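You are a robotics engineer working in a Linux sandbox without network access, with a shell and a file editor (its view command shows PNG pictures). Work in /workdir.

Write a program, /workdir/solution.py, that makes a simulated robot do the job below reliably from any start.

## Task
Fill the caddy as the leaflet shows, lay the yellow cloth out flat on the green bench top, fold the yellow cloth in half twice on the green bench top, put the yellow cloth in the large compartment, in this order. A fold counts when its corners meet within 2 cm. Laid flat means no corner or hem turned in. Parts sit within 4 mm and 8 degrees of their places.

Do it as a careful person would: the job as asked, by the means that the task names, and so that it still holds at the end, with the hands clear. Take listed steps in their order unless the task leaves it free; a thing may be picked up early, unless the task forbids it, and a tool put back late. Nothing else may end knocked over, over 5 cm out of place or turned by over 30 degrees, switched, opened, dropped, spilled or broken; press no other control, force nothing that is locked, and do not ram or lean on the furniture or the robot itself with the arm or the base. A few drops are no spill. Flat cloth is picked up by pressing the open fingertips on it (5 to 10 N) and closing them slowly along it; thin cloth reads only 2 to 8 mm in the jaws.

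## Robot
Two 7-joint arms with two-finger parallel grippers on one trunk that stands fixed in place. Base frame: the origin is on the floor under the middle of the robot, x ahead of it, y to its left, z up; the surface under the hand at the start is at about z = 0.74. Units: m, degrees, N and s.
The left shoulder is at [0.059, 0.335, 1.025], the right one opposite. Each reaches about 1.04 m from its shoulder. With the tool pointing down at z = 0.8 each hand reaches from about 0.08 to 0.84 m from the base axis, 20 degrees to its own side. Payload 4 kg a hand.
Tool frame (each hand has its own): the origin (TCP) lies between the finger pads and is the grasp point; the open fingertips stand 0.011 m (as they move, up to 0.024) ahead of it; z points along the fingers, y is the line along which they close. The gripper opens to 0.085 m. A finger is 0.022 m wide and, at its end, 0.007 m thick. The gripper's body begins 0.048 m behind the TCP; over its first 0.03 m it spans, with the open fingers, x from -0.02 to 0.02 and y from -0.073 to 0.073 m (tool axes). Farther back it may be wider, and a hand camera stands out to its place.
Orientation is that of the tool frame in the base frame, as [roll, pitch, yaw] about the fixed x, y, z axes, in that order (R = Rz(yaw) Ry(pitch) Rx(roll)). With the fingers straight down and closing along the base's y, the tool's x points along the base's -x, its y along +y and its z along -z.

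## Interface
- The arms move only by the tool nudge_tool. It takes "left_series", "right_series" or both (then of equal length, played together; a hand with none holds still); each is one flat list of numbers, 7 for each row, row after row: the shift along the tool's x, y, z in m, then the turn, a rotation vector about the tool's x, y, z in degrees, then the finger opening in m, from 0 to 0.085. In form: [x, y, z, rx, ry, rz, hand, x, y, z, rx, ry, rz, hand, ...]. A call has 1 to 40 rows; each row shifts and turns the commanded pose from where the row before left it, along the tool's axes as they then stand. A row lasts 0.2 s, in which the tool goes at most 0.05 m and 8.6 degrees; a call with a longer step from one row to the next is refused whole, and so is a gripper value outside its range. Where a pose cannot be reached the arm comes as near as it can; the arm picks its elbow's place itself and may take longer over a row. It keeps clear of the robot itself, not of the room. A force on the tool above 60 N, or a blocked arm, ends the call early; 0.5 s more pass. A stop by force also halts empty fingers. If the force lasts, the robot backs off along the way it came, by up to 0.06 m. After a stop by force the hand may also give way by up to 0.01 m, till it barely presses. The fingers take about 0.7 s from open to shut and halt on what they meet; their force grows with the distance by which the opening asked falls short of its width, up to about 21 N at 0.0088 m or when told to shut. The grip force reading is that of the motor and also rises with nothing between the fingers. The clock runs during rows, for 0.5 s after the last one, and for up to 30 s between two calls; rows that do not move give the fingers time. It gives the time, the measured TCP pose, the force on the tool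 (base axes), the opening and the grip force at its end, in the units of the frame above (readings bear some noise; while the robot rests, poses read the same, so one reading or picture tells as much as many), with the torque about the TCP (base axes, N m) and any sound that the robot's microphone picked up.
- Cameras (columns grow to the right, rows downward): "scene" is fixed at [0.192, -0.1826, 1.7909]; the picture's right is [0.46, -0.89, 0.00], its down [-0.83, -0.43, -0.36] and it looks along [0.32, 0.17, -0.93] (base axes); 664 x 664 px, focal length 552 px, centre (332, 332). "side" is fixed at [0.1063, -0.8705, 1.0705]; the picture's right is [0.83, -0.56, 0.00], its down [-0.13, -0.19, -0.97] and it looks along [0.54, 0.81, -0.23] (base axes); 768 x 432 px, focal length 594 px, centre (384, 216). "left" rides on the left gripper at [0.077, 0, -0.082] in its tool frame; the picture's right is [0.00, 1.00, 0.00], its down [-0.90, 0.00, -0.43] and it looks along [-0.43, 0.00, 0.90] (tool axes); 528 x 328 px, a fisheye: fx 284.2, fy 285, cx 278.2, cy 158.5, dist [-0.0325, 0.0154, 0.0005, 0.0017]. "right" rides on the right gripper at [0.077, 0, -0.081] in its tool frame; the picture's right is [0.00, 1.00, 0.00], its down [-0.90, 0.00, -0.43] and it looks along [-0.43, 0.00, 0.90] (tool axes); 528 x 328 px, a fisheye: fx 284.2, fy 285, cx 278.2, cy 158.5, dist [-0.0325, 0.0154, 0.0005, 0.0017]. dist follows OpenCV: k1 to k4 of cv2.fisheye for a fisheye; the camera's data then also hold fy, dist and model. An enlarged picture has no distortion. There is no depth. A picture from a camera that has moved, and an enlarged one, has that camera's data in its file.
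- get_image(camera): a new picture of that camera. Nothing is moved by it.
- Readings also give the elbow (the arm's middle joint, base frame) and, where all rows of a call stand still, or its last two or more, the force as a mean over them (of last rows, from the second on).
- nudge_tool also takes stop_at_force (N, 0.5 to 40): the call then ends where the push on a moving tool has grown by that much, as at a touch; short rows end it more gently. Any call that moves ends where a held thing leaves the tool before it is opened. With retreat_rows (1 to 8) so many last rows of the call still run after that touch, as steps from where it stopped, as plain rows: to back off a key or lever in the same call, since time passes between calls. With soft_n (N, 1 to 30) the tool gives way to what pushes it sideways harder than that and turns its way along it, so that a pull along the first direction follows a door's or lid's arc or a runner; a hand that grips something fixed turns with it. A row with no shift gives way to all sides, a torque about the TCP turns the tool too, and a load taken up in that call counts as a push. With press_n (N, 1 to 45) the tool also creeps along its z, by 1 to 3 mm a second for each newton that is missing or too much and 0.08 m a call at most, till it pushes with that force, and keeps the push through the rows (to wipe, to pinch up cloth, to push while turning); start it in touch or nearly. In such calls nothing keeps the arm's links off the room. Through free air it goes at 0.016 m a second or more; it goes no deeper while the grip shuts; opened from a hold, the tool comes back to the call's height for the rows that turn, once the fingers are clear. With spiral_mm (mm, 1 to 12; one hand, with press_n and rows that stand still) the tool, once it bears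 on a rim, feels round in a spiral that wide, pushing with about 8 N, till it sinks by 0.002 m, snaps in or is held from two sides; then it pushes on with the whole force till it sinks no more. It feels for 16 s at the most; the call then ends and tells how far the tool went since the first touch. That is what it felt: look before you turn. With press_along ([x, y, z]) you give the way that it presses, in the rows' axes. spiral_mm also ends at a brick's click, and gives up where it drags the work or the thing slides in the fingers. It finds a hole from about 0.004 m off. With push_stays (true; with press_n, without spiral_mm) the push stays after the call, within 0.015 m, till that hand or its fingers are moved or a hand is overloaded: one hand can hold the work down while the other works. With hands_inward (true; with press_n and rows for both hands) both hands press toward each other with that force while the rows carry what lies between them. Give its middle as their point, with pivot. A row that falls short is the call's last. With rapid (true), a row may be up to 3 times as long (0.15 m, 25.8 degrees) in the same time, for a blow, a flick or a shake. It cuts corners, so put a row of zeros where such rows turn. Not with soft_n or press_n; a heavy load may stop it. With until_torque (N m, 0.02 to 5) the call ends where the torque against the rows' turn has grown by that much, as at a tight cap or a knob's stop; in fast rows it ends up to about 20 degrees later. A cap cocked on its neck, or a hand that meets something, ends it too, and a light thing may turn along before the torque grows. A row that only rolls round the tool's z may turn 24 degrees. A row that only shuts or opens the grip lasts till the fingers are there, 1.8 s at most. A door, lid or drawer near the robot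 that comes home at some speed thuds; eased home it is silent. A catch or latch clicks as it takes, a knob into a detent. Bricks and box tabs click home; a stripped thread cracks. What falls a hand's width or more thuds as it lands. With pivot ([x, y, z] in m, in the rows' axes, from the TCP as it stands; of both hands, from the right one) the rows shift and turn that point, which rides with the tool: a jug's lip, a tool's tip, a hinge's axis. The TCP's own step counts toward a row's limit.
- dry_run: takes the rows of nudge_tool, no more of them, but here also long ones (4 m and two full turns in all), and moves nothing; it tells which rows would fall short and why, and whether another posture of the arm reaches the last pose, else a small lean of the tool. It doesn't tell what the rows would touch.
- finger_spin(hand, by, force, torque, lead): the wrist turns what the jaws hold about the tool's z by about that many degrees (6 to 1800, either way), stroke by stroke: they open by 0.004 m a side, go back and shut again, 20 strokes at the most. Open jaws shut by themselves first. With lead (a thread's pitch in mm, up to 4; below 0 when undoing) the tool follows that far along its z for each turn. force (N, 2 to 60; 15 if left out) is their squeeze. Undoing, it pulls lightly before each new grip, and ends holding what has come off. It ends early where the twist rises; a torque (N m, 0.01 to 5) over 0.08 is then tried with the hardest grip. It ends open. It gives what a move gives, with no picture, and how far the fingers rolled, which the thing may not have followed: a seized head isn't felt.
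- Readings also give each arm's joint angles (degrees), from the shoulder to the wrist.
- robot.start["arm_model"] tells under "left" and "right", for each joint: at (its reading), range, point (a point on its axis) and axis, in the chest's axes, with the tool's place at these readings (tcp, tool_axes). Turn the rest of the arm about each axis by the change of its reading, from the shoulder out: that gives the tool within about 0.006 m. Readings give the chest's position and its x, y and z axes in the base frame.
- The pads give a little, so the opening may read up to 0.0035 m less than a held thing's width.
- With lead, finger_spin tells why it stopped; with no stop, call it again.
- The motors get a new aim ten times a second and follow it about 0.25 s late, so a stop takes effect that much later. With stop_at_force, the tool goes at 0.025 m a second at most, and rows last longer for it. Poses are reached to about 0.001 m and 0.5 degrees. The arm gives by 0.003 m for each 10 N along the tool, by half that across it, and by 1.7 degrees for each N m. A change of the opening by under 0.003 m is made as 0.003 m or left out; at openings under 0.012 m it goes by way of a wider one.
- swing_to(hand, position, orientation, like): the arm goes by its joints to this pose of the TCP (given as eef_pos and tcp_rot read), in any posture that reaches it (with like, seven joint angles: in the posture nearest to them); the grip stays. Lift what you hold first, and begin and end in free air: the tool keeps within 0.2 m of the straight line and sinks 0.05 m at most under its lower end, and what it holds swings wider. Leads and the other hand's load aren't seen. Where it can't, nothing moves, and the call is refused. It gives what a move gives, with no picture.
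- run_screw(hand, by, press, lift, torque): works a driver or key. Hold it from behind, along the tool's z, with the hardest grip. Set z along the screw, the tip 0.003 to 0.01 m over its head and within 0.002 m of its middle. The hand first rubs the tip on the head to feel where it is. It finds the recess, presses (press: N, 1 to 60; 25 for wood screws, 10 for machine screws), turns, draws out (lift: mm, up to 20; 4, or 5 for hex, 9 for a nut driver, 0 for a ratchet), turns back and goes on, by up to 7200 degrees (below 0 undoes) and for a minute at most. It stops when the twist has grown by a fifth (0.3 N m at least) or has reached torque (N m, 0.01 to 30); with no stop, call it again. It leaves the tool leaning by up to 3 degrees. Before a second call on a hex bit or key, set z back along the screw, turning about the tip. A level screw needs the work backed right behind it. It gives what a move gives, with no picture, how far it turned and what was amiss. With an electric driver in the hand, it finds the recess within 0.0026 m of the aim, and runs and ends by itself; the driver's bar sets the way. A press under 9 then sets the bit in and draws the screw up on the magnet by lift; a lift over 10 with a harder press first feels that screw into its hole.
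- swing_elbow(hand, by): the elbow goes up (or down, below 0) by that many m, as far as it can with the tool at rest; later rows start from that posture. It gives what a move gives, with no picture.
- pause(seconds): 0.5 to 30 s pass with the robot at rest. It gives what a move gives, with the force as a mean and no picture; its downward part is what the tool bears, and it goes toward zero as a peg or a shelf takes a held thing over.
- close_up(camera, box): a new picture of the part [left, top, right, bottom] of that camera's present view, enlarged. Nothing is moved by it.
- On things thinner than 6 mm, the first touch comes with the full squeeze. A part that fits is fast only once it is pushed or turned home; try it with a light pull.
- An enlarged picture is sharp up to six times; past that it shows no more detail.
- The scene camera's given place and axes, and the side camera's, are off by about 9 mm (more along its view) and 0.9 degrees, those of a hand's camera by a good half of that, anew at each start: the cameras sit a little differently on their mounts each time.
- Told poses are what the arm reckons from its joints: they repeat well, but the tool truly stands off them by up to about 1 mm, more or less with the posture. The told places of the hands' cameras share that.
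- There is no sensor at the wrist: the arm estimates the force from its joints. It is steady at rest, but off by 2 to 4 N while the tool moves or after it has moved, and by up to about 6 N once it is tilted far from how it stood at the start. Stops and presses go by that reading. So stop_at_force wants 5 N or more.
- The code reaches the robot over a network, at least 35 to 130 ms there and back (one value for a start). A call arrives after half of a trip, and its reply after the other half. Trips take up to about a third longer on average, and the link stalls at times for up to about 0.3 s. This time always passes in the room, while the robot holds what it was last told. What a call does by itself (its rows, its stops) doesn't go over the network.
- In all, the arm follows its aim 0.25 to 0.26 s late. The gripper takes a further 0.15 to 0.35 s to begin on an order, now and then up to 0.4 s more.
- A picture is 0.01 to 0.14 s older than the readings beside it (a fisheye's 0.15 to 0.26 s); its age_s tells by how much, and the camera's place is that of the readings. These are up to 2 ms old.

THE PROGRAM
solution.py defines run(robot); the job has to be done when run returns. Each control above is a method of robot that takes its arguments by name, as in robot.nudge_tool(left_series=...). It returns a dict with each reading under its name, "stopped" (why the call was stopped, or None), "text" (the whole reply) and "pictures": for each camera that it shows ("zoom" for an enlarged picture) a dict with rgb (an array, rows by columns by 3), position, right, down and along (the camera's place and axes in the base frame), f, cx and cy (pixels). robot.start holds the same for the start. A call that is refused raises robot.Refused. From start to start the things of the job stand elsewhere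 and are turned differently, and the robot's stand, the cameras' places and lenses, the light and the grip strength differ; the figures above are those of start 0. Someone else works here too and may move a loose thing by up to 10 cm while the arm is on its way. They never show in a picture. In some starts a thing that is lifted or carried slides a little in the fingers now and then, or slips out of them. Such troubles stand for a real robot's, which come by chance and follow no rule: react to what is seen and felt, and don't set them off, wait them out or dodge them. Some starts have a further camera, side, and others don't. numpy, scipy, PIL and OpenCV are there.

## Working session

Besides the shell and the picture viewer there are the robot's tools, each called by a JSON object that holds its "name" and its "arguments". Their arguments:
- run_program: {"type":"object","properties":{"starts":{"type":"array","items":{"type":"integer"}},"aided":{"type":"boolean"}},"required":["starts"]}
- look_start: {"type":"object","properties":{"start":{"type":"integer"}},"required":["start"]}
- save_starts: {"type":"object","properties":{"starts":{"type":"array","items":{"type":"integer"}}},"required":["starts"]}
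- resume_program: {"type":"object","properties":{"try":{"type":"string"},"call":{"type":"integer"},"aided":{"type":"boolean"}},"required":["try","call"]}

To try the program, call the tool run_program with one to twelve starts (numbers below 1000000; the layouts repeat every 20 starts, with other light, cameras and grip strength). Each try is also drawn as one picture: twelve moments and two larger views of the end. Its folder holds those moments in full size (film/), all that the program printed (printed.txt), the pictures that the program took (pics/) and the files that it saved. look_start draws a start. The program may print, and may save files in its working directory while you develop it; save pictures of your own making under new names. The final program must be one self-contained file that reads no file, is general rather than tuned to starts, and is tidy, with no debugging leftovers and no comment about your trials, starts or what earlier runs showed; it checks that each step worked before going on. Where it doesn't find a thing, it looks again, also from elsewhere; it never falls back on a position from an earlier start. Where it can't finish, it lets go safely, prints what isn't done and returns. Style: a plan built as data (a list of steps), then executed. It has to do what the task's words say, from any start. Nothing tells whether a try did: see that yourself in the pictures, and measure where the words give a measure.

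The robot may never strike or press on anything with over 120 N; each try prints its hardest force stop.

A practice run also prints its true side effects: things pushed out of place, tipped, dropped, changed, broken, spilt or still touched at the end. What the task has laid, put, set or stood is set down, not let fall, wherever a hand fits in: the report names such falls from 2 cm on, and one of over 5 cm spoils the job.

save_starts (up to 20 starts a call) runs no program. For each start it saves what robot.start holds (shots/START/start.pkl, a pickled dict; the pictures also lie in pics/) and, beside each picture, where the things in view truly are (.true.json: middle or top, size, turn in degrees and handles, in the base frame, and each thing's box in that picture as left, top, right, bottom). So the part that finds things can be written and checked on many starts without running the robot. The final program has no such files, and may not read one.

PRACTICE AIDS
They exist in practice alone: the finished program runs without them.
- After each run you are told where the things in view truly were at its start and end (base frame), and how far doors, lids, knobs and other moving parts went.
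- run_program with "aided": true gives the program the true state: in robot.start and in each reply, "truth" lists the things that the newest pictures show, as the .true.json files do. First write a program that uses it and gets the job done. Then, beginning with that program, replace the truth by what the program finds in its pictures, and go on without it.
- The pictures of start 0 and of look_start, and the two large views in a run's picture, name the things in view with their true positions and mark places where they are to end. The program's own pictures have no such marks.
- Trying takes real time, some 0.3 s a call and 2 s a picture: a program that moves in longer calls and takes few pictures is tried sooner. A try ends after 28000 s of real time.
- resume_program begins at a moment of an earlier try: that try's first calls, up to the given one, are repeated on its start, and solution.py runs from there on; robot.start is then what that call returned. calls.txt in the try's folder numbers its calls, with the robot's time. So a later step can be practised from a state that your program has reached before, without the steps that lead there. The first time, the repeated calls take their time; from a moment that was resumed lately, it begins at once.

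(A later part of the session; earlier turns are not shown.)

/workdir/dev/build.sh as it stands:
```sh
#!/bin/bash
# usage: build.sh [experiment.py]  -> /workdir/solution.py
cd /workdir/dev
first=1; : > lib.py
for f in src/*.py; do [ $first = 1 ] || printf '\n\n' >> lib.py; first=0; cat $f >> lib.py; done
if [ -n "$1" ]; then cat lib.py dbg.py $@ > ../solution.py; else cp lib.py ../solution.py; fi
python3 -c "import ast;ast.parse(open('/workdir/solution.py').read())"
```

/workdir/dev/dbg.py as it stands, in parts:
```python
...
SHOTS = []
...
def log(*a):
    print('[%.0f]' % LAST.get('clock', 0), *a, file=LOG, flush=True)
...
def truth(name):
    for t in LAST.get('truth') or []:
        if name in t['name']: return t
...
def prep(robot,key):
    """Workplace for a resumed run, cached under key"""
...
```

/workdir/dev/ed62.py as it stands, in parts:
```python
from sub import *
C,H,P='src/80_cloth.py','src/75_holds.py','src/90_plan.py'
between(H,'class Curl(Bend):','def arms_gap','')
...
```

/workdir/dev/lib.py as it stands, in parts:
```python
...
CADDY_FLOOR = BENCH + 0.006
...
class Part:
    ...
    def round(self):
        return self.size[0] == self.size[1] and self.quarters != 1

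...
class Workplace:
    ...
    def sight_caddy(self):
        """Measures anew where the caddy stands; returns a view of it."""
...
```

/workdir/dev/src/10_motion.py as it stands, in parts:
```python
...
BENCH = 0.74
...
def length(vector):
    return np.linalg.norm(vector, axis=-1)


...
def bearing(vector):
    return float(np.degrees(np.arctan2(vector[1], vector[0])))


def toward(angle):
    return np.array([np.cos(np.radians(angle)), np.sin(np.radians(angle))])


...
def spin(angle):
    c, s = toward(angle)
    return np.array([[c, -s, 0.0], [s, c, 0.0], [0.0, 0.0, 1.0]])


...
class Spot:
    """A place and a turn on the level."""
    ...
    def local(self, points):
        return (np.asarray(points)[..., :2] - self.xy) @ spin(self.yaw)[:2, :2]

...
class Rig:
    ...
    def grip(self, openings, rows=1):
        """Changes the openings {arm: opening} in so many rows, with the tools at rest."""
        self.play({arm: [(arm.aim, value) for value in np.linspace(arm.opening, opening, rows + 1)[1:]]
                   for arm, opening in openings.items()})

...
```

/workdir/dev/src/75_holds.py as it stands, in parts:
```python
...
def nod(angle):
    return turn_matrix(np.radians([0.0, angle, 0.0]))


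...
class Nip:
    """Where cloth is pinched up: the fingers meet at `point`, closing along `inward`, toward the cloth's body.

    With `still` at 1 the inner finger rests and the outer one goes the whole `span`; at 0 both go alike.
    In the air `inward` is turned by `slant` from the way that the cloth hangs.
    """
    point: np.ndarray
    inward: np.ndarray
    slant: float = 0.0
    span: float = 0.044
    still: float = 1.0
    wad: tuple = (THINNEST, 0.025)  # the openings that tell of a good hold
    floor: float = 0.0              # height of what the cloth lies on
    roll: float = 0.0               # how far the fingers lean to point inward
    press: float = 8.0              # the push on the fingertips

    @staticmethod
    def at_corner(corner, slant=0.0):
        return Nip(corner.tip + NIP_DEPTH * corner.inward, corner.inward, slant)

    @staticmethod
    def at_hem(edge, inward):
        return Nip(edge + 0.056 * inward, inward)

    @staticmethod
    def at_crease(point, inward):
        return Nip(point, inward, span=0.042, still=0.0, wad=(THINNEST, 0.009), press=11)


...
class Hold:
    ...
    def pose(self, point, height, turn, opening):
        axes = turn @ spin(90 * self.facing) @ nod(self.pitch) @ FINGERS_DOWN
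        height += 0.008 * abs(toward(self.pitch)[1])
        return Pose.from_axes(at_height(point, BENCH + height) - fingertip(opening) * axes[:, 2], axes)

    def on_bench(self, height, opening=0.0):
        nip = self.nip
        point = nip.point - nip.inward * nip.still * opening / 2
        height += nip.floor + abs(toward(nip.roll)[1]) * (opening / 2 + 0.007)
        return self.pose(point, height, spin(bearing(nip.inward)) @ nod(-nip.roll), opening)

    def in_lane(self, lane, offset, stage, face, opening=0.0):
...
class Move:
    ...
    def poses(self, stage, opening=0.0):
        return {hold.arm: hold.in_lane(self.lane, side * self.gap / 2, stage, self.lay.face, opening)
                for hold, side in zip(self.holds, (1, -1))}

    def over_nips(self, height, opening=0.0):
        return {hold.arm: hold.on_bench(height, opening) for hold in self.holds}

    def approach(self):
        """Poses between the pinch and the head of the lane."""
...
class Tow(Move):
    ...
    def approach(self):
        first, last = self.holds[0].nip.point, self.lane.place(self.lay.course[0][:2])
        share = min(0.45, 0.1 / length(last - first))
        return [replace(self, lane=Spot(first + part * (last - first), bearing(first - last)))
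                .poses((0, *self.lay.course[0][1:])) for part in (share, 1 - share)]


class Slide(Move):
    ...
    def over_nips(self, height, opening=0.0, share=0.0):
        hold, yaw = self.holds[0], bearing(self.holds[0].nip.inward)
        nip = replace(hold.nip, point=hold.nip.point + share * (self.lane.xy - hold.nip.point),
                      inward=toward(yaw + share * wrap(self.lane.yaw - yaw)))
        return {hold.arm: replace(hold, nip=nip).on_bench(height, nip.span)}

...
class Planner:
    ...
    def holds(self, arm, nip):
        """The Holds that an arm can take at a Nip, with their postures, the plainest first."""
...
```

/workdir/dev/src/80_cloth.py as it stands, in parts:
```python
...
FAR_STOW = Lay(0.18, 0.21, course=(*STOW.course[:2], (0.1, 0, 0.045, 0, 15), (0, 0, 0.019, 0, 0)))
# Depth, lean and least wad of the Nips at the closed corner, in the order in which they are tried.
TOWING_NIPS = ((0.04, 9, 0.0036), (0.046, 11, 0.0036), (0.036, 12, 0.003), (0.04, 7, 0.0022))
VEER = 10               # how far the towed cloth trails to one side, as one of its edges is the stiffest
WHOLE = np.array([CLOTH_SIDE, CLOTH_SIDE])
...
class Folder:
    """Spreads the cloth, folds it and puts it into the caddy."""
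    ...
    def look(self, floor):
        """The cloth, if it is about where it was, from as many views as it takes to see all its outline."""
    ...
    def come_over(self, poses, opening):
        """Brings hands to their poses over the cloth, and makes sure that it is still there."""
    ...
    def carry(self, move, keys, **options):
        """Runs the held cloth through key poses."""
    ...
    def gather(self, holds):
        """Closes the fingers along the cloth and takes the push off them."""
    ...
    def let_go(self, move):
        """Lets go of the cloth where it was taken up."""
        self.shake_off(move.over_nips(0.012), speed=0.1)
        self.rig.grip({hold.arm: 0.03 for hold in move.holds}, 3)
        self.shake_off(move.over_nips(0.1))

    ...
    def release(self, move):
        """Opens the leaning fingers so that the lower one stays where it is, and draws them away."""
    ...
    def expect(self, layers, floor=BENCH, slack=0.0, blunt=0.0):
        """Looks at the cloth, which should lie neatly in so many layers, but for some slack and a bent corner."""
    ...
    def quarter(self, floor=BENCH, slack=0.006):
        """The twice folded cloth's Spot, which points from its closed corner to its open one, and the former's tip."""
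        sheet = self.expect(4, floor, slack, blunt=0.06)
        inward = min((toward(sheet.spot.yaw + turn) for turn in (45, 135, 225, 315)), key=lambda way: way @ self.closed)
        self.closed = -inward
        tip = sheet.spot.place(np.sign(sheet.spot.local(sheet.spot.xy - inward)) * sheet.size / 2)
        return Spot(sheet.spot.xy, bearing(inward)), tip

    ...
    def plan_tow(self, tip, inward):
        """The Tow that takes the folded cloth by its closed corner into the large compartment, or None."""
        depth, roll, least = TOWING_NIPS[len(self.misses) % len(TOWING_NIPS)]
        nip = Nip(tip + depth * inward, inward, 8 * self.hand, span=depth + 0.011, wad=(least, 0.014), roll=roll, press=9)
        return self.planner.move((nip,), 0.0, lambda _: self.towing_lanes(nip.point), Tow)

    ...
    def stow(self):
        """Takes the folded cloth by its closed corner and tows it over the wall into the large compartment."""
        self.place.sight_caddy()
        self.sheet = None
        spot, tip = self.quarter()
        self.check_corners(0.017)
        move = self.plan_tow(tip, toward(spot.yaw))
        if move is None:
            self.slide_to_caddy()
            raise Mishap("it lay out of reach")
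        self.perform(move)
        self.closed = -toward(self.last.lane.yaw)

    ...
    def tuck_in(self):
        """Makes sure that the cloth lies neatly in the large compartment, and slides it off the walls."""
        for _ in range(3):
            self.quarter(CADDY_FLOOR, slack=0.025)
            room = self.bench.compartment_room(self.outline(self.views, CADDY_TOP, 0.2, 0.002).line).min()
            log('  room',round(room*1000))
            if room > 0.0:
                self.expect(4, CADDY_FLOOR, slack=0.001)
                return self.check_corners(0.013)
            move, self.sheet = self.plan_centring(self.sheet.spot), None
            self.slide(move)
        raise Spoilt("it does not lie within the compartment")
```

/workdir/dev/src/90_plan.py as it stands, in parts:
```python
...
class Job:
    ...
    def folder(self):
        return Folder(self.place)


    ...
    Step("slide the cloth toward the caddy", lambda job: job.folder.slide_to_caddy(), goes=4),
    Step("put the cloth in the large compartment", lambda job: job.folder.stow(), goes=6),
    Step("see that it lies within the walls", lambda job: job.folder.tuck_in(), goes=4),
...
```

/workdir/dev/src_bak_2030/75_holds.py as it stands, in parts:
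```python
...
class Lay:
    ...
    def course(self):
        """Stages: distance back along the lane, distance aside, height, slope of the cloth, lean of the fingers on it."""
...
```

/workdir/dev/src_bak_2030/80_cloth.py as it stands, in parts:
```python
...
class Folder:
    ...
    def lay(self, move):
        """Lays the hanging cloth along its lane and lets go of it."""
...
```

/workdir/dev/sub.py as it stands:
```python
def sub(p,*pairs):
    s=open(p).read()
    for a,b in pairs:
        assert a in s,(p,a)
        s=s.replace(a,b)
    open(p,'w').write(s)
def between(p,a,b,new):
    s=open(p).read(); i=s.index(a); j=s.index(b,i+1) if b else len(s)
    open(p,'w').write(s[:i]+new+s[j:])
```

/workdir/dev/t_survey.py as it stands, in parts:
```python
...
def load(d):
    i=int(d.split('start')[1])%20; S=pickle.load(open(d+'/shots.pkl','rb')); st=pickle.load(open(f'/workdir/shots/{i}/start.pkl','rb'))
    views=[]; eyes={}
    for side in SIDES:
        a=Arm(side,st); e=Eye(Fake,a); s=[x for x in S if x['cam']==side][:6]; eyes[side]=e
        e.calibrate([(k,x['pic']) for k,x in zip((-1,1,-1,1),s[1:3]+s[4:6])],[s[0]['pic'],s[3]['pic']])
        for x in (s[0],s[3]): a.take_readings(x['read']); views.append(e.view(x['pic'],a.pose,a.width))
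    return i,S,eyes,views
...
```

```bash
cd /workdir; for d in runs/15[89]_* runs/16[01]_*; do echo == $d; grep -v "astray\|STEP\|expect\|caddy\|  !" $d/log.txt | cut -c1-200 | sed 's/cover.*| open/|/' | head -70; done; ls -t dev/*.py | head -12
```

```text
== runs/158_start154
[795] SEE 0 | 0.26 top 0.767 d 6 31 28 11 26 16
[795] slide left -1 0 [0.6672 0.1008] [0.6175 0.5714] -135
[811] curl 48 -1 20 [0.6175 0.5714]
[820]   pinned [-2.5  1.1  7.2]
[827]   curled 0.0049 [ 0.4 -1.3  5.1]
[832] curled [[-3, 5, 3], [0, 0, 1], [-11, 11, 27], [1, 16, 1]] xy 16 3d 30 top 27 shot 5 call 16
[835] SEE 1 | 0.27 top 0.767 d 6 30 29 12 26 16
[835] slide left -1 0 [0.6167 0.5649] [0.5375 0.5844] -180
[854] bend 55 -1 20 [0.5375 0.5844]
[867]   bowed [-2.41  2.59  4.49] 0.0372
[875] SEE 2 | 0.26 top 0.763 d 16 36 22 12 20 23
[875] slide left 1 0 [0.5339 0.6002] [0.475 0.075] 6
[893] slid [[-4, 4, 3], [0, 0, 1], [4, 10, 13], [1, 16, 1]] xy 16 3d 16 top 23 shot 12 call 40
[910] SEE 3 | 0.27 top 0.763 d 6 16 14 13 14 16
[910] move [('right', 1, 0, [0.487, 0.006])] 0.0 [ 0.6248 -0.3718] 470 face 1
[929]   gathered [0.0042] [0.0042]
[930]   lifted [] [0.0042]
[938]   laid [0.0042] [ 0. -0.  3.]
[943] stowed [[-3, 4, 10], [0, 0, 7], [-2, 15, 20], [-1, 21, 7]] xy 21 3d 21 top 29 shot 19 call 62
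[948] SEE 4 | 0.27 top 0.769 d 6 20 14 17 15 21
[948] rel -11.331647450602645 [-0.0084  0.013 ] hand 1
[948]   room 1
[948] Traceback (most recent call last):
  File "solution.py", line 2970, in run
    try: f(robot)
         ~^^^^^^^
  File "solution.py", line 3005, in run
    F.tuck_in()
    ~~~~~~~~~^^
  File "solution.py", line 2786, in tuck_in
    ~~~~~~~~~~~^^^^^^^^^^^^^^^^^^^^^^^^^^^^^
    raise Spoilt("it does not lie as it should")
<run_path>.Spoilt: it does not lie as it should

== runs/159_start154
== runs/160_start154
[795] SEE 0 | 0.26 top 0.767 d 6 31 28 11 26 16
[795] move [('right', 1, 0, [0.611, 0.044])] 0.0 [ 0.6329 -0.3691] 477 face 1
[806] before [[-4, 5, 3], [0, 0, 1], [-9, 13, 27], [0, 16, 1]] xy 16 3d 30 top 27 shot 4 call 8
[816]   gathered [0.003] [0.003]
[817]   lifted [] [0.003]
[817] pinched [[-3, 5, 3], [0, 0, 1], [-9, 17, 25], [1, 18, 1]] xy 19 3d 30 top 73 shot 7 call 15
[827]   laid [0.003] [ 0. -2. -0.]
[832] stowed [[-6, 16, 11], [0, 0, 7], [-18, 32, 31], [-7, 38, 7]] xy 38 3d 43 top 31 shot 8 call 21
[835] SEE 1 | 0.26 top 0.771 d 18 44 27 23 28 39
[835] rel 13.001003663702733 [ 0.0139 -0.0125] hand 1
== runs/161_start154
[795] SEE 0 | 0.26 top 0.767 d 6 31 28 11 26 16
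[812] pressed -0.03 -0.5 [-2.34 -1.86  6.68] 0.0
[818] pressed 0.04 2.6 [-1.38 -1.49  7.83] 0.0
[822] before [[-4, 5, 3], [0, 0, 1], [-9, 13, 27], [0, 15, 1]] xy 15 3d 30 top 27 shot 3 call 17
[829]   gathered [0.0057] [0.0057]
[830]   lifted [] [0.0057]
[841]   laid [0.0042] [-0. -1.  5.]
[845] stowed [[-3, 3, 11], [0, 0, 7], [-13, 15, 32], [-2, 19, 7]] xy 19 3d 31 top 32 shot 5 call 28
[850] SEE 1 | 0.27 top 0.772 d 6 32 28 17 26 19
[850] rel -8.09032018883633 [-0.0151  0.016 ] hand 1
dev/lib.py
dev/clean.py
dev/final.py
dev/t_b2.py
dev/ed62.py
dev/ed61.py
dev/t_cad4.py
dev/ed60.py
dev/t_cad3.py
dev/t_cad2.py
dev/t_cad.py
dev/e56.py
```

```bash
cd /workdir; for d in runs/11[0-9]_start* runs/12[0-9]_start* runs/13[0-9]_start* runs/14[0-4]_start*; do s=$(awk '/STEP put the cloth in|STEP put the yellow/{p=1} /STEP lay the/{p=0} p' $d/log.txt 2>/dev/null| cut -c1-170 | grep "gathered\|lifted\|SEE" | sed 's/SEE.*| open.* d /d /; s/gathered/g/; s/lifted/l/' | awk '{printf "%s; ", $0}' | sed 's/\[[0-9]*\] *//g' | cut -c1-400); [ -n "$s" ] && echo "$(basename $d) $s"; done; ls -d dev/src_bak*; grep -n "nip = Nip(tip\|^TOWING\|depth, roll" dev/src_bak*/80_cloth.py | cut -c1-230; for s in 185 191 193; do grep -B22 "SPOILT it does not lie" runs/162_start$s/log.txt | grep "SEE\|expect\|scooped\|overhang\|laid\|lifted" | sed 's/cover.*| open/|/' | cut -c1-150 | tail -9; echo; done
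```

```text
118_start46 l [0.0051] [0.0047] [0.0031]; d 9 7 2 9 9 9; 
120_start113 l [0.004] [0.004] [0.0036]; d 18 7 5 6 11 12; 
120_start114 l [0.0029] [0.0029] [0.0029]; d 9 14 28 44 16 38; 
120_start117 l [0.0023] [0.002] [0.002]; d 9 13 27 44 20 35; 
120_start118 l [0.0048] [0.0045] [0.0026]; d 6 13 4 22 18 17; 
120_start120 l [0.0048] [0.0048] [0.0044]; d 11 15 4 8 9 16; 
120_start123 l [0.0029] [0.0029] [0.0029]; d 4 9 14 12 11 13; 
125_start124 l [0.0048] [0.0048] [0.0048]; d 15 5 7 17 19 9; 
125_start125 l [0.002] [0.002] [0.002]; d 11 21 16 9 20 11; 
125_start127 l [0.0036] [0.0036] [0.0032]; d 3 24 17 6 22 9; 
125_start133 l [0.0052] [0.0052] [0.0049]; d 15 11 9 11 16 15; 
125_start134 l [0.0035] [0.0035] [0.0035]; d 12 5 5 15 17 5; 
135_start137 g [0.0032] [0.0032]; l [0.0032]; d 6 2 6 8 4 8; 
135_start140 g [0.0036] [0.0036]; l [0.0036]; d 3 19 18 11 19 10; 
135_start146 g [0.002] [0.002]; l [0.002]; d 9 5 24 19 13 22; 
135_start147 g [0.0] [0.0]; l [0.0]; d 17 18 15 18 19 23; g [0.0029] [0.0029]; l [0.0029]; d 22 5 11 24 21 15; 
dev/src_bak_0010
dev/src_bak_0120
dev/src_bak_0300
dev/src_bak_0335
dev/src_bak_0353
dev/src_bak_0525
dev/src_bak_0540
dev/src_bak_0650
dev/src_bak_2030
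dev/src_bak_2100
dev/src_bak_2315
dev/src_bak_0010/80_cloth.py:430:        nip = Nip(tip + 0.03 * inward, inward, slant=9 * self.hand, span=0.041, wad=(0.0009, 0.012), press=9)
dev/src_bak_0120/80_cloth.py:434:        nip = Nip(tip + 0.03 * inward, inward, slant=9 * self.hand, span=0.041, wad=(0.0009, 0.012), press=9)
dev/src_bak_0300/80_cloth.py:468:        nip = Nip(tip + 0.03 * inward, inward, slant=9 * self.hand, span=0.041, wad=(0.0025, 0.012), press=9)
dev/src_bak_0335/80_cloth.py:468:        nip = Nip(tip + 0.03 * inward, inward, slant=9 * self.hand, span=0.041, wad=(0.0025, 0.012), press=9)
dev/src_bak_0353/80_cloth.py:534:        nip = Nip(tip + 0.03 * inward, inward, slant=8 * self.hand, span=0.041, wad=(0.0025, 0.012), press=9)
dev/src_bak_0540/80_cloth.py:18:TOWING_NIPS = ((0.034, 3), (0.042, 4), (0.03, 7), (0.048, 3))      # depth and lean, in the order in which they are tried
dev/src_bak_0540/80_cloth.py:551:        depth, roll = TOWING_NIPS[len(self.misses) % len(TOWING_NIPS)]
dev/src_bak_0540/80_cloth.py:552:        nip = Nip(tip + depth * inward, inward, 8 * self.hand, span=depth + 0.011, wad=(0.0025, 0.012), roll=roll, press=15)
dev/src_bak_0650/80_cloth.py:18:TOWING_NIPS = ((0.039, 7), (0.046, 9), (0.034, 11))      # depth and lean, in the order in which they are tried
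dev/src_bak_0650/80_cloth.py:570:        depth, roll = TOWING_NIPS[len(self.misses) % len(TOWING_NIPS)]
dev/src_bak_0650/80_cloth.py:571:        nip = Nip(tip + depth * inward, inward, 8 * self.hand, span=depth + 0.011, wad=(0.0025, 0.014), roll=roll, press=9)
dev/src_bak_2100/80_cloth.py:381:        nip = Nip(tip + 0.03 * inward, inward, span=0.041, wad=(0.0009, 0.012), press=9)
dev/src_bak_2315/80_cloth.py:380:        nip = Nip(tip + 0.03 * inward, inward, span=0.041, wad=(0.0009, 0.012), press=9)
[1072] expect 2 [293. 150.] lack 5 fill 0.969
[1072]   overhang 22.4 90.3 true centre [[-146.0, -72.0], [136.0, -70.0], [145.0, -72.0], [-102.0, -17.0]]
[1090] SEE 20 | 0.5 top 0.754 d 286 14 252 73 294 245
[1090] expect 2 [292. 150.] lack 7 fill 0.955
[1090]   overhang 24.2 90.8 true centre [[-148.0, -68.0], [138.0, -70.0], [145.0, -71.0], [-100.0, -14.0]]
[1103]   scooped 0.0025
[1111]   laid 0.0025 [ 0.39 -1.7  -1.14]
[1164] SEE 21 | 0.27 top 0.768 d 10 40 77 73 45 68
[1164] expect 4 [164. 160.] lack 14 fill 0.887

[1407] expect 2 [305. 152.] lack 6 fill 0.969
[1407]   overhang -353.2 90.0 true centre [[-149.0, 73.0], [-129.0, 59.0], [151.0, 63.0], [142.0, 75.0]]
[1427] SEE 23 | 0.52 top 0.755 d 25 276 15 287 294 269
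[1427] expect 2 [296. 151.] lack 10 fill 0.949
[1427]   overhang 25.1 90.5 true centre [[-147.0, 72.0], [-129.0, 58.0], [146.0, 58.0], [139.0, 69.0]]
[1441]   scooped 0.0028
[1448]   laid 0.0028 [0.18 1.45 1.28]
[1479] SEE 24 | 0.29 top 0.773 d 25 51 11 56 46 62
[1479] expect 4 [171. 170.] lack 16 fill 0.861

[1342] expect 2 [294. 148.] lack 9 fill 0.975
[1342]   overhang 21.2 89.8 true centre [[-142.0, -67.0], [116.0, -43.0], [144.0, -73.0], [-138.0, -59.0]]
[1355] SEE 28 | 0.52 top 0.76 d 261 41 285 14 288 257
[1355] expect 2 [292. 148.] lack 15 fill 0.967
[1355]   overhang 25.2 90.0 true centre [[-143.0, -67.0], [117.0, -43.0], [145.0, -72.0], [-139.0, -59.0]]
[1368]   scooped 0.0024
[1376]   laid 0.0024 [-1.2  -1.06 -0.03]
[1416] SEE 29 | 0.26 top 0.767 d 26 30 21 11 15 17
[1416] expect 4 [156. 153.] lack 8 fill 0.923
```

```bash
cd /workdir/dev; cat > t_ap.py <<'EOF'
import pickle,numpy as np,cv2
rows=[]
for s,ks in ((187,[15]),(190,[8,9,10,11,12]),(193,[10,11,12]),(194,[12,13,14]),(195,[12,13,14,15]),(189,[27,31])):
    SH,MV=pickle.load(open(f'/workdir/runs/162_start{s}/sheets.pkl','rb'))
    for k in ks:
        sh=SH[k]; t=np.float32(sh['tint']); im=np.uint8(np.clip(t/np.percentile(t,99)*255,0,255)).copy()
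        c=(sh['line'].mean(0)-sh['corner'])/sh['cell']
        for n,nips,_,_ in MV:
            if n==sh['n'] or 0<=n-sh['n']<=0:
                p,i=nips[0]; q=(p-sh['corner'])/sh['cell']
                cv2.circle(im,tuple(np.int32(q)),2,(255,0,0),-1); cv2.circle(im,tuple(np.int32(q-i*51)),2,(0,0,255),-1)
        im=cv2.getRectSubPix(im,(250,250),tuple(map(float,c)))
        cv2.putText(im,f'{s}:{k}',(3,14),0,0.5,(255,255,255),1)
        rows.append(im)
cv2.imwrite('/workdir/my/a.png',np.vstack([np.hstack(rows[i:i+6]) for i in (0,6,12)])[...,::-1])
EOF
python3 t_ap.py
```

```text
(no output)
```

View /workdir/my/a.png

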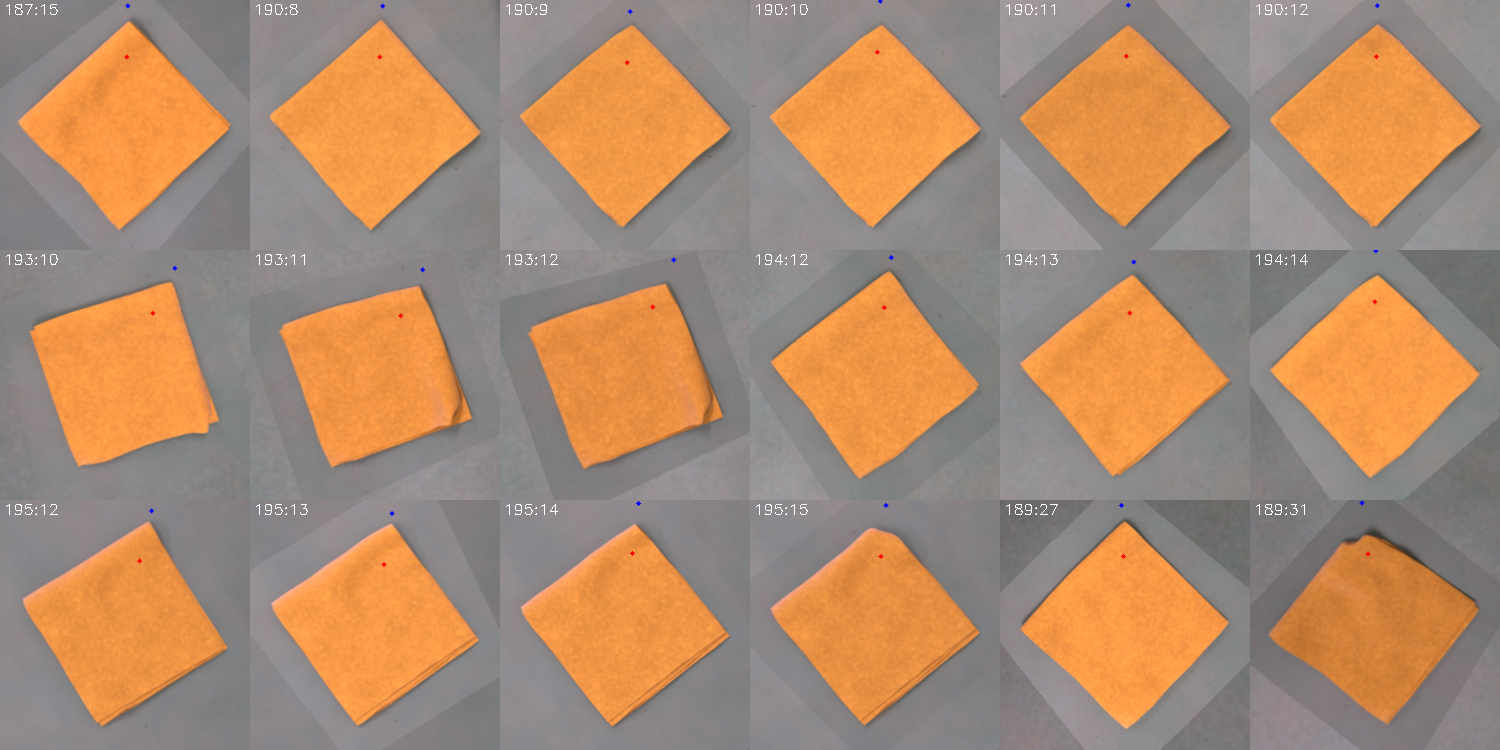

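```bash
cd /workdir; ls -ld --time-style=+%H:%M runs/15[1-6]_* runs/157_start172 runs/15[89]_* runs/16[01]_* runs/162_start184 | awk '{print $6,$7}'; for d in runs/15[1-6]_* runs/15[89]_*; do echo $d $(head -1 $d/log.txt | cut -c1-12) $(tail -1 $d/log.txt | cut -c1-12); done; ls -l --time-style=+%H:%M dev/e5[3-9].py | awk '{print $6,$7}'; cat dev/e56.py; sed -n 430,436p runs/162_start187/calls.txt | cut -c1-300
```

```text
04:58 runs/151_start154
05:12 runs/152_start154
05:14 runs/153_start154
05:16 runs/154_start154
05:18 runs/155_start154
05:34 runs/156_start154
06:23 runs/157_start172
06:39 runs/158_start154
06:47 runs/159_start154
06:50 runs/160_start154
06:54 runs/161_start154
07:56 runs/162_start184
runs/151_start154 [604] SEE 0 [814] room
runs/152_start154 [786] apex 0 [812] stowed
runs/153_start154 [786] mid 0. [813] stowed
runs/154_start154 [786] apex 0 [813] stowed
runs/155_start154 [786] mid 0. [811] stowed
runs/156_start154 [604] SEE 0
runs/158_start154 [795] SEE 0
runs/159_start154
05:23 dev/e53.py
06:31 dev/e54.py
06:46 dev/e55.py
06:51 dev/e56.py
def report(robot,tag):
    robot.get_image(camera='scene'); t=truth('cloth')
    if t is None: log(tag,'unseen'); return
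    c=np.array(t['own_corners']); lane=Spot(c[1,:2],bearing(c[:,:2].mean(0)-np.array(t['centre'][:2]))); q=np.int32(np.round(1000*np.c_[lane.local(c),c[:,2]-BENCH]))
    log(tag,q.tolist(),'xy',int(max(length((p-r)[:2]) for p in q for r in q)),'3d',int(max(length(p-r) for p in q for r in q)),'top',round(1000*(t['top_z']-BENCH)),'shot',len(SHOTS),'call',robot.n)
TOWING_NIPS=((0.04,10),)
@exp
def run(robot):
    place=prep(robot,'154'); F=Folder(place); F.where=Spot(np.array([0.67,0.1]),90.0); F.closed=toward(225); F.hand=1; F.layers=4
    spot,tip=F.quarter(); m=F.plan_tow(tip,toward(spot.yaw)); h=m.holds[0]; arm=h.arm
    F.layers=0
    def z(): return round(1000*((arm.pose.pos+fingertip(arm.width)*arm.pose.axes[:,2])[2]-BENCH),1)
    for k,d in enumerate((-0.03,0.04)):
        g=replace(h,nip=replace(h.nip,point=tip+d*toward(spot.yaw),roll=0))
        if not k: F.come_over({arm:g.on_bench(0.04)},0.0)
        F.run({arm:g.on_bench(0.03)}); F.run({arm:g.on_bench(0.008)},speed=0.1)
        F.rig.play({arm:[(g.on_bench(0.008),0.0)]*10},press_n=9); log('pressed',d,z(),arm.force,arm.width)
        F.run({arm:g.on_bench(0.04)})
    F.rig.grip({arm:h.nip.span},4); F.run(m.over_nips(0.04,h.nip.span))
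    p=F.pinch
    def pinch(m):
        report(robot,'before'); p(m); robot.get_image(camera=m.holds[0].arm.side)
    F.pinch=pinch
    F.transfer(F.planner.confirm(m))
    report(robot,'stowed'); log('rel',wrap(F.see(CADDY_FLOOR).spot.yaw-place.bench.caddy.yaw,90),place.bench.caddy.local(F.sheet.spot.xy)-COMPARTMENT[0],'hand',F.hand)
430 1052.0 s nudge_tool
431 1056.7 s nudge_tool
432 1062.0 s nudge_tool
433 1062.1 s get_image
434 1065.9 s nudge_tool
435 1069.9 s nudge_tool
436 1070.0 s get_image
```

```bash
cd /workdir/dev; cp -r src src_bak_0800; cat > ed63.py <<'EOF'
from sub import *
sub('src/75_holds.py',
('''    roll: float = 0.0               # how far the fingers lean to point inward
''','''    roll: float = 0.0               # how far the fingers lean to point inward
    rock: float = 0.0               # how much farther they lean once shut
'''),
('''        point = nip.point - nip.inward * nip.still * opening / 2
        height += nip.floor + abs(toward(nip.roll)[1]) * (opening / 2 + 0.007)
        return self.pose(point, height, spin(bearing(nip.inward)) @ nod(-nip.roll), opening)
''','''        point, roll = nip.point - nip.inward * nip.still * opening / 2, nip.roll + nip.rock * (1 - opening / nip.span)
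        height += nip.floor + abs(toward(roll)[1]) * (opening / 2 + 0.007)
        return self.pose(point, height, spin(bearing(nip.inward)) @ nod(-roll), opening)
'''))
sub('src/80_cloth.py',
('''# Depth, lean and least wad of the Nips at the closed corner, in the order in which they are tried.
TOWING_NIPS = ((0.04, 9, 0.0036), (0.046, 11, 0.0036), (0.036, 12, 0.003), (0.04, 7, 0.0022))
''','''# Depth, roll, rock and push of the Nips at the closed corner, in the order in which they are tried.
TOWING_NIPS = ((0.036, 2, 8, 12), (0.03, 0, 0, 9), (0.046, 2, 6, 12), (0.034, 3, 0, 15), (0.04, 0, 0, 9))
'''),
('''        depth, roll, least = TOWING_NIPS[len(self.misses) % len(TOWING_NIPS)]
        nip = Nip(tip + depth * inward, inward, 8 * self.hand, span=depth + 0.011, wad=(least, 0.014), roll=roll, press=9)
''','''        depth, roll, rock, press = TOWING_NIPS[len(self.misses) % len(TOWING_NIPS)]
        wad = (np.interp(len(self.misses), (3, 9), (0.0034, 0.002)), 0.014)
        nip = Nip(tip + depth * inward, inward, 8 * self.hand, depth + 0.011, wad=wad, roll=roll, rock=rock, press=press)
'''),
('self.expect(4, CADDY_FLOOR, slack=0.001)','self.expect(4, CADDY_FLOOR, slack=0.001, blunt=0.008)'),
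('''        self.place.sight_caddy()
        self.sheet = None
        spot, tip''','''        if not self.misses:
            self.place.sight_caddy()
        self.sheet = None
        spot, tip'''))
sub('src/90_plan.py',('job.folder.stow(), goes=6','job.folder.stow(), goes=12'))
EOF
python3 ed63.py
cat > e57.py <<'EOF'
def report(robot,tag):
    robot.get_image(camera='scene'); t=truth('cloth')
    if t is None: log(tag,'unseen'); return
    c=np.array(t['own_corners']); lane=Spot(c[1,:2],bearing(c[:,:2].mean(0)-np.array(t['centre'][:2]))); q=np.int32(np.round(1000*np.c_[lane.local(c),c[:,2]-BENCH]))
    log(tag,q.tolist(),'xy',int(max(length((p-r)[:2]) for p in q for r in q)),'3d',int(max(length(p-r) for p in q for r in q)),'top',round(1000*(t['top_z']-BENCH)),'shot',len(SHOTS),'call',robot.n)
@exp
def run(robot):
    global TOWING_NIPS
    place=prep(robot,'154'); F=Folder(place); F.where=Spot(np.array([0.67,0.1]),90.0); F.closed=toward(225); F.hand=1; F.layers=4
    spot,tip=F.quarter(); F.layers=0
    for k,shape in enumerate(((0.036,2,8,12),(0.046,2,6,12),(0.058,2,6,12))):
        TOWING_NIPS=(shape,); m=F.plan_tow(tip,toward(spot.yaw)); h=m.holds[0]; arm=h.arm
        if not k: F.come_over(m.over_nips(0.05,h.nip.span),h.nip.span)
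        else: F.rig.grip({arm:h.nip.span},3); F.run(m.over_nips(0.05,h.nip.span))
        log(shape); F.gather(m.holds); F.run(m.over_nips(0.05),speed=0.1); log('lifted',arm.width); report(robot,'lifted'); 
        if k<2:
            F.let_go(m); F.rig.grip({arm:0.085},3); v=place.eyes[arm].look(None); report(robot,'let go')
    F.carry(m, [*m.approach(), m.poses(m.lay.course[0])], speed=0.15, still=2)
    F.carry(m, [m.poses(stage) for stage in m.lay.course[1:]], speed=0.1, still=1); log('laid',arm.width); F.release(m)
    report(robot,'stowed')
EOF
./build.sh e57.py; grep -v "astray\|  !\|lacks \[(\|gathered\|lifted\|  laid\|dry\|move \[" ../runs/162_start184/log.txt | awk '/STEP lay/{p=1} p' | sed 's/size.*lacks//; s/ top.*//; s/\[(.*//' | cut -c1-70 | tr '\n' ';' | cut -c1-4000
```

```text
[317] STEP lay the cloth out flat 172;[326] SEE 0 cover 0.24  [208, 194, 187, 116]  | open 0.24;[326] toss 2 0.19;[368] SEE 1 cover 0.41  [165, 146, 130, 98]  | open 0.4;[368] toss 92 0.07;[412] SEE 2 cover 0.38  [218, 162, 154, 124]  | open 0.37;[412] pair 0.09 ;[437] MISHAP the fingers did not get hold of it;[451] SEE 3 cover 0.38  [218, 173, 176, 125]  | open 0.36;[451] toss 135 0.39;[492] SEE 4 cover 0.45  [159, 149, 131, 76]  | open 0.46;[492] pair 0.1 ;[519]   taut False 0.245 0.247;[540]   relax right [-34.  14.  17.  96.  -4.  71. 122.];[546] SEE 5 cover 0.44  [211, 125, 114, 72]  | open 0.45;[546] pair 0.07 ;[574] MISHAP the fingers did not get hold of it;[587] SEE 6 cover 0.45  [206, 117, 110, 83]  | open 0.44;[587] toss 100 0.8;[630] SEE 7 cover 0.34  [226, 182, 167, 135]  | open 0.35;[630] toss 106 0.61;[676] SEE 8 cover 0.36  [200, 164, 143, 118]  | open 0.36;[676] toss 91 0.42;[718] SEE 9 cover 0.25  [250, 193, 180, 173]  | open 0.28;[718] toss 75 0.49;[763] SEE 10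 cover 0.48  [153, 134, 124, 70]  | open 0.49;[763] toss 95 0.52;[808]   relax left [-96.  38. -84.  94.  38.  83.  78.];[818] SEE 11 cover 0.37  [200, 187, 181, 100]  | open 0.38;[818] toss 95 0.5;[866] SEE 12 cover 0.52  [161, 157, 105, 86]  | open 0.52;[866] pair 0.06 hem;[915] SEE 13 cover 0.35  [205, 197, 160, 127]  | open 0.36;[915]   no move for 0.06 -1;[915] pair 0.03 hem;[970] SEE 14 cover 0.33  [244, 172, 169, 104]  | open 0.34;[970] toss 68 0.55;[1011] SEE 15 cover 0.38  [206, 170, 156, 113]  | open 0.4;[1011] pair 0.22 ;[1038]   taut False 0.226 0.246;[1058]   relax right [-30.  15.  22.  96.  -6.  71. 124.];[1073] SEE 16 cover 0.94  [29, 15, 6, 5]  | open 0.92;[1073] wipe ;[1100] SEE 17 cover 0.95  [14, 8, 8, 7]  | open 0.95;[1100]   no move for 0.12 -1;[1100] pair 0.09 hem;[1165] SEE 18 cover 0.94  [19, 15, 4, 7]  | open 0.93;[1165] wipe ;[1182] SEE 19 cover 0.96  [18, 12, 5, 5]  | open 0.94;[1182] pair 0.49 ;[1211]   taut False 0.239 0.252;[1236] SEE 20 cover 0.96  [27, 16, 6, 7]  | open 0.94;[1236] wipe ;[1267] SEE 21 cover 0.98  [11, 5, 4, 3]  | open 0.97;[1276] SEE 22 cover 0.98  [16, 6, 6, 5]  | open 0.97;[1276] pair 0.14 ;[1304]   taut False 0.238 0.245;[1334] SEE 23 cover 0.99  [23, 14, 7, 3]  | open 0.97;[1334] wipe ;[1360] SEE 24 cover 1.00  [23, 4, 3, 2]  | open 0.98;[1360]   no move for 0.58 -1;[1360] pair 0.5 ;[1388]   taut False 0.242 0.247;[1406]   relax right [-13.  17.  45.  97. -12.  72. 130.];[1414] SEE 25 cover 0.97  [22, 18, 9, 8]  | open 0.95;[1414] wipe ;[1441] SEE 26 cover 0.97  [10, 8, 5, 4]  | open 0.95;[1451] SEE 27 cover 0.97  [11, 9, 9, 5]  | open 0.95;[1451] wipe ;[1467] SEE 28 cover 0.98  [8, 8, 5, 4]  | open 0.96;[1477] SEE 29 cover 0.98  [9, 9, 8, 6]  | open 0.96;[1477] STEP fold the cloth in half 540;[1477] expect 1 [299. 293.]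 lack 9 fill 0.958;[1477] fold 1 along last trail -1.0;[1507] Traceback (most recent call last):;  File "solution.py", line 2861, in run;    carry_out(job, PLAN[index]);    ~~~~~~~~~^^^^^^^^^^^^^^^^^^;  File "solution.py", line 2846, in carry_out;    return step.act(job);           ~~~~~~~~^^^^^;  File "solution.py", line 2831, in <lambda>;    Step("fold the cloth in half", lambda job: job.folder.fold_once(),;                                               ~~~~~~~~~~~~~~~~~~~~^^;  File "solution.py", line 2566, in fold_once;    self.perform(move);    ~~~~~~~~~~~~^^^^^^;  File "solution.py", line 2407, in perform;    self.transfer(self.planner.confirm(move), gap);    ~~~~~~~~~~~~~^^^^^^^^^^^^^^^^^^^^^^^^^^^^^^^^^;  File "solution.py", line 2411, in transfer;    self.pinch(move);    ~~~~~~~~~~^^^^^^;  File "solution.py", line 2355, in pinch;    self.gather(move.holds);    ~~~~~~~~~~~^^^^^^^^^^^^;  File "solution.py", line 2347, in gather;    self.stroke(holds, np.linspace(span, 0.0, int(span / 0.0065) + 2));    ~~~~~~~~~~~^^^^^^^^^^^^^^^^^^^^^^^^^^^^^^^^^^^^^^^^^^^^^^^^^^^^^^^;  File "solution.py", line 2312, in stroke;    self.rig.play({hold.arm: ;    ~~~~~~~~~~~~~^^^^^^^^^^^^^^^^^^^^^^
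```

{"name": "resume_program", "arguments": {"try": "151_start154", "call": 334, "aided": true}}

```text
start 154: the program ran to its end; ended at 871 s after 43 calls; force stops 0; side effects: none; picture: runs/163_start154/film.png
truly, at the start (base frame, m): wooden caddy middle [0.56, -0.269, 0.755], turned -118.0 degrees; divider middle [0.44, 0.359, 0.758], turned -98.0 degrees; cream shoe brush middle [0.553, 0.068, 0.759], turned 125.0 degrees; black shoe brush middle [0.518, 0.298, 0.759], turned -97.0 degrees; round dauber middle [0.484, 0.185, 0.758], turned 17.0 degrees; red wax tin middle [0.378, 0.358, 0.752], turned -162.0 degrees; yellow cloth middle [0.746, 0.346, 0.76], its own corners [[0.718, 0.352, 0.741], [0.755, 0.258, 0.742], [0.758, 0.422, 0.744], [0.704, 0.443, 0.742]], 26% lying open; green bench top top [0.68, 0.0, 0.74], turned -90.0 degrees; large compartment top [0.612, -0.297, 0.746], turned -118.0 degrees
truly, at the end (base frame, m): wooden caddy middle [0.558, -0.268, 0.755], turned -118.0 degrees; divider middle [0.511, -0.244, 0.764], turned -118.0 degrees; cream shoe brush middle [0.493, -0.201, 0.765], turned 62.0 degrees; black shoe brush middle [0.448, -0.177, 0.765], turned -118.0 degrees; round dauber middle [0.448, -0.287, 0.764], turned -11.0 degrees; red wax tin middle [0.404, -0.263, 0.758], turned -168.0 degrees; yellow cloth middle [0.618, -0.311, 0.751], its own corners [[0.589, -0.219, 0.761], [0.587, -0.208, 0.747], [0.572, -0.247, 0.773], [0.559, -0.237, 0.747]], 28% lying open; green bench top top [0.68, 0.0, 0.74], turned -90.0 degrees; large compartment top [0.61, -0.295, 0.746], turned -118.0 degrees
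```

```bash
cd /workdir; cat runs/163*/log.txt | cut -c1-200
```

```text
[795] SEE 0 cover 0.26 size [155. 152.] lacks [209, 153, 150, 143]  | open 0.26 top 0.767 d 6 31 28 11 26 16
[795] expect 4 [155. 152.] lack 4 fill 1.112
[808] (0.036, 2, 8, 12)
[815]   gathered [0.0049] [0.0049]
[817] lifted 0.0049
[817] lifted [[-3, 5, 3], [0, 0, 1], [-10, 14, 27], [1, 16, 1]] xy 17 3d 31 top 58 shot 3 call 11
[823] let go [[-4, 5, 3], [0, 0, 1], [-9, 14, 27], [1, 17, 1]] xy 17 3d 30 top 27 shot 5 call 17
[827] (0.046, 2, 6, 12)
[835]   gathered [0.0042] [0.0042]
[836] lifted 0.0042
[836] lifted [[-3, 5, 3], [0, 0, 1], [-11, 13, 26], [1, 16, 1]] xy 17 3d 30 top 64 shot 6 call 24
[843] let go [[-3, 5, 3], [0, 0, 1], [-11, 13, 27], [1, 16, 1]] xy 17 3d 31 top 27 shot 8 call 30
[846] (0.058, 2, 6, 12)
[854]   gathered [0.0046] [0.0042]
[856] lifted 0.003
[856] lifted [[-2, 4, 3], [0, 0, 1], [-10, 14, 27], [2, 16, 1]] xy 17 3d 31 top 70 shot 9 call 37
[867] laid 0.003
[871] stowed [[-11, 3, 21], [0, 0, 7], [-28, 31, 33], [-14, 38, 7]] xy 41 3d 49 top 33 shot 10 call 43
```

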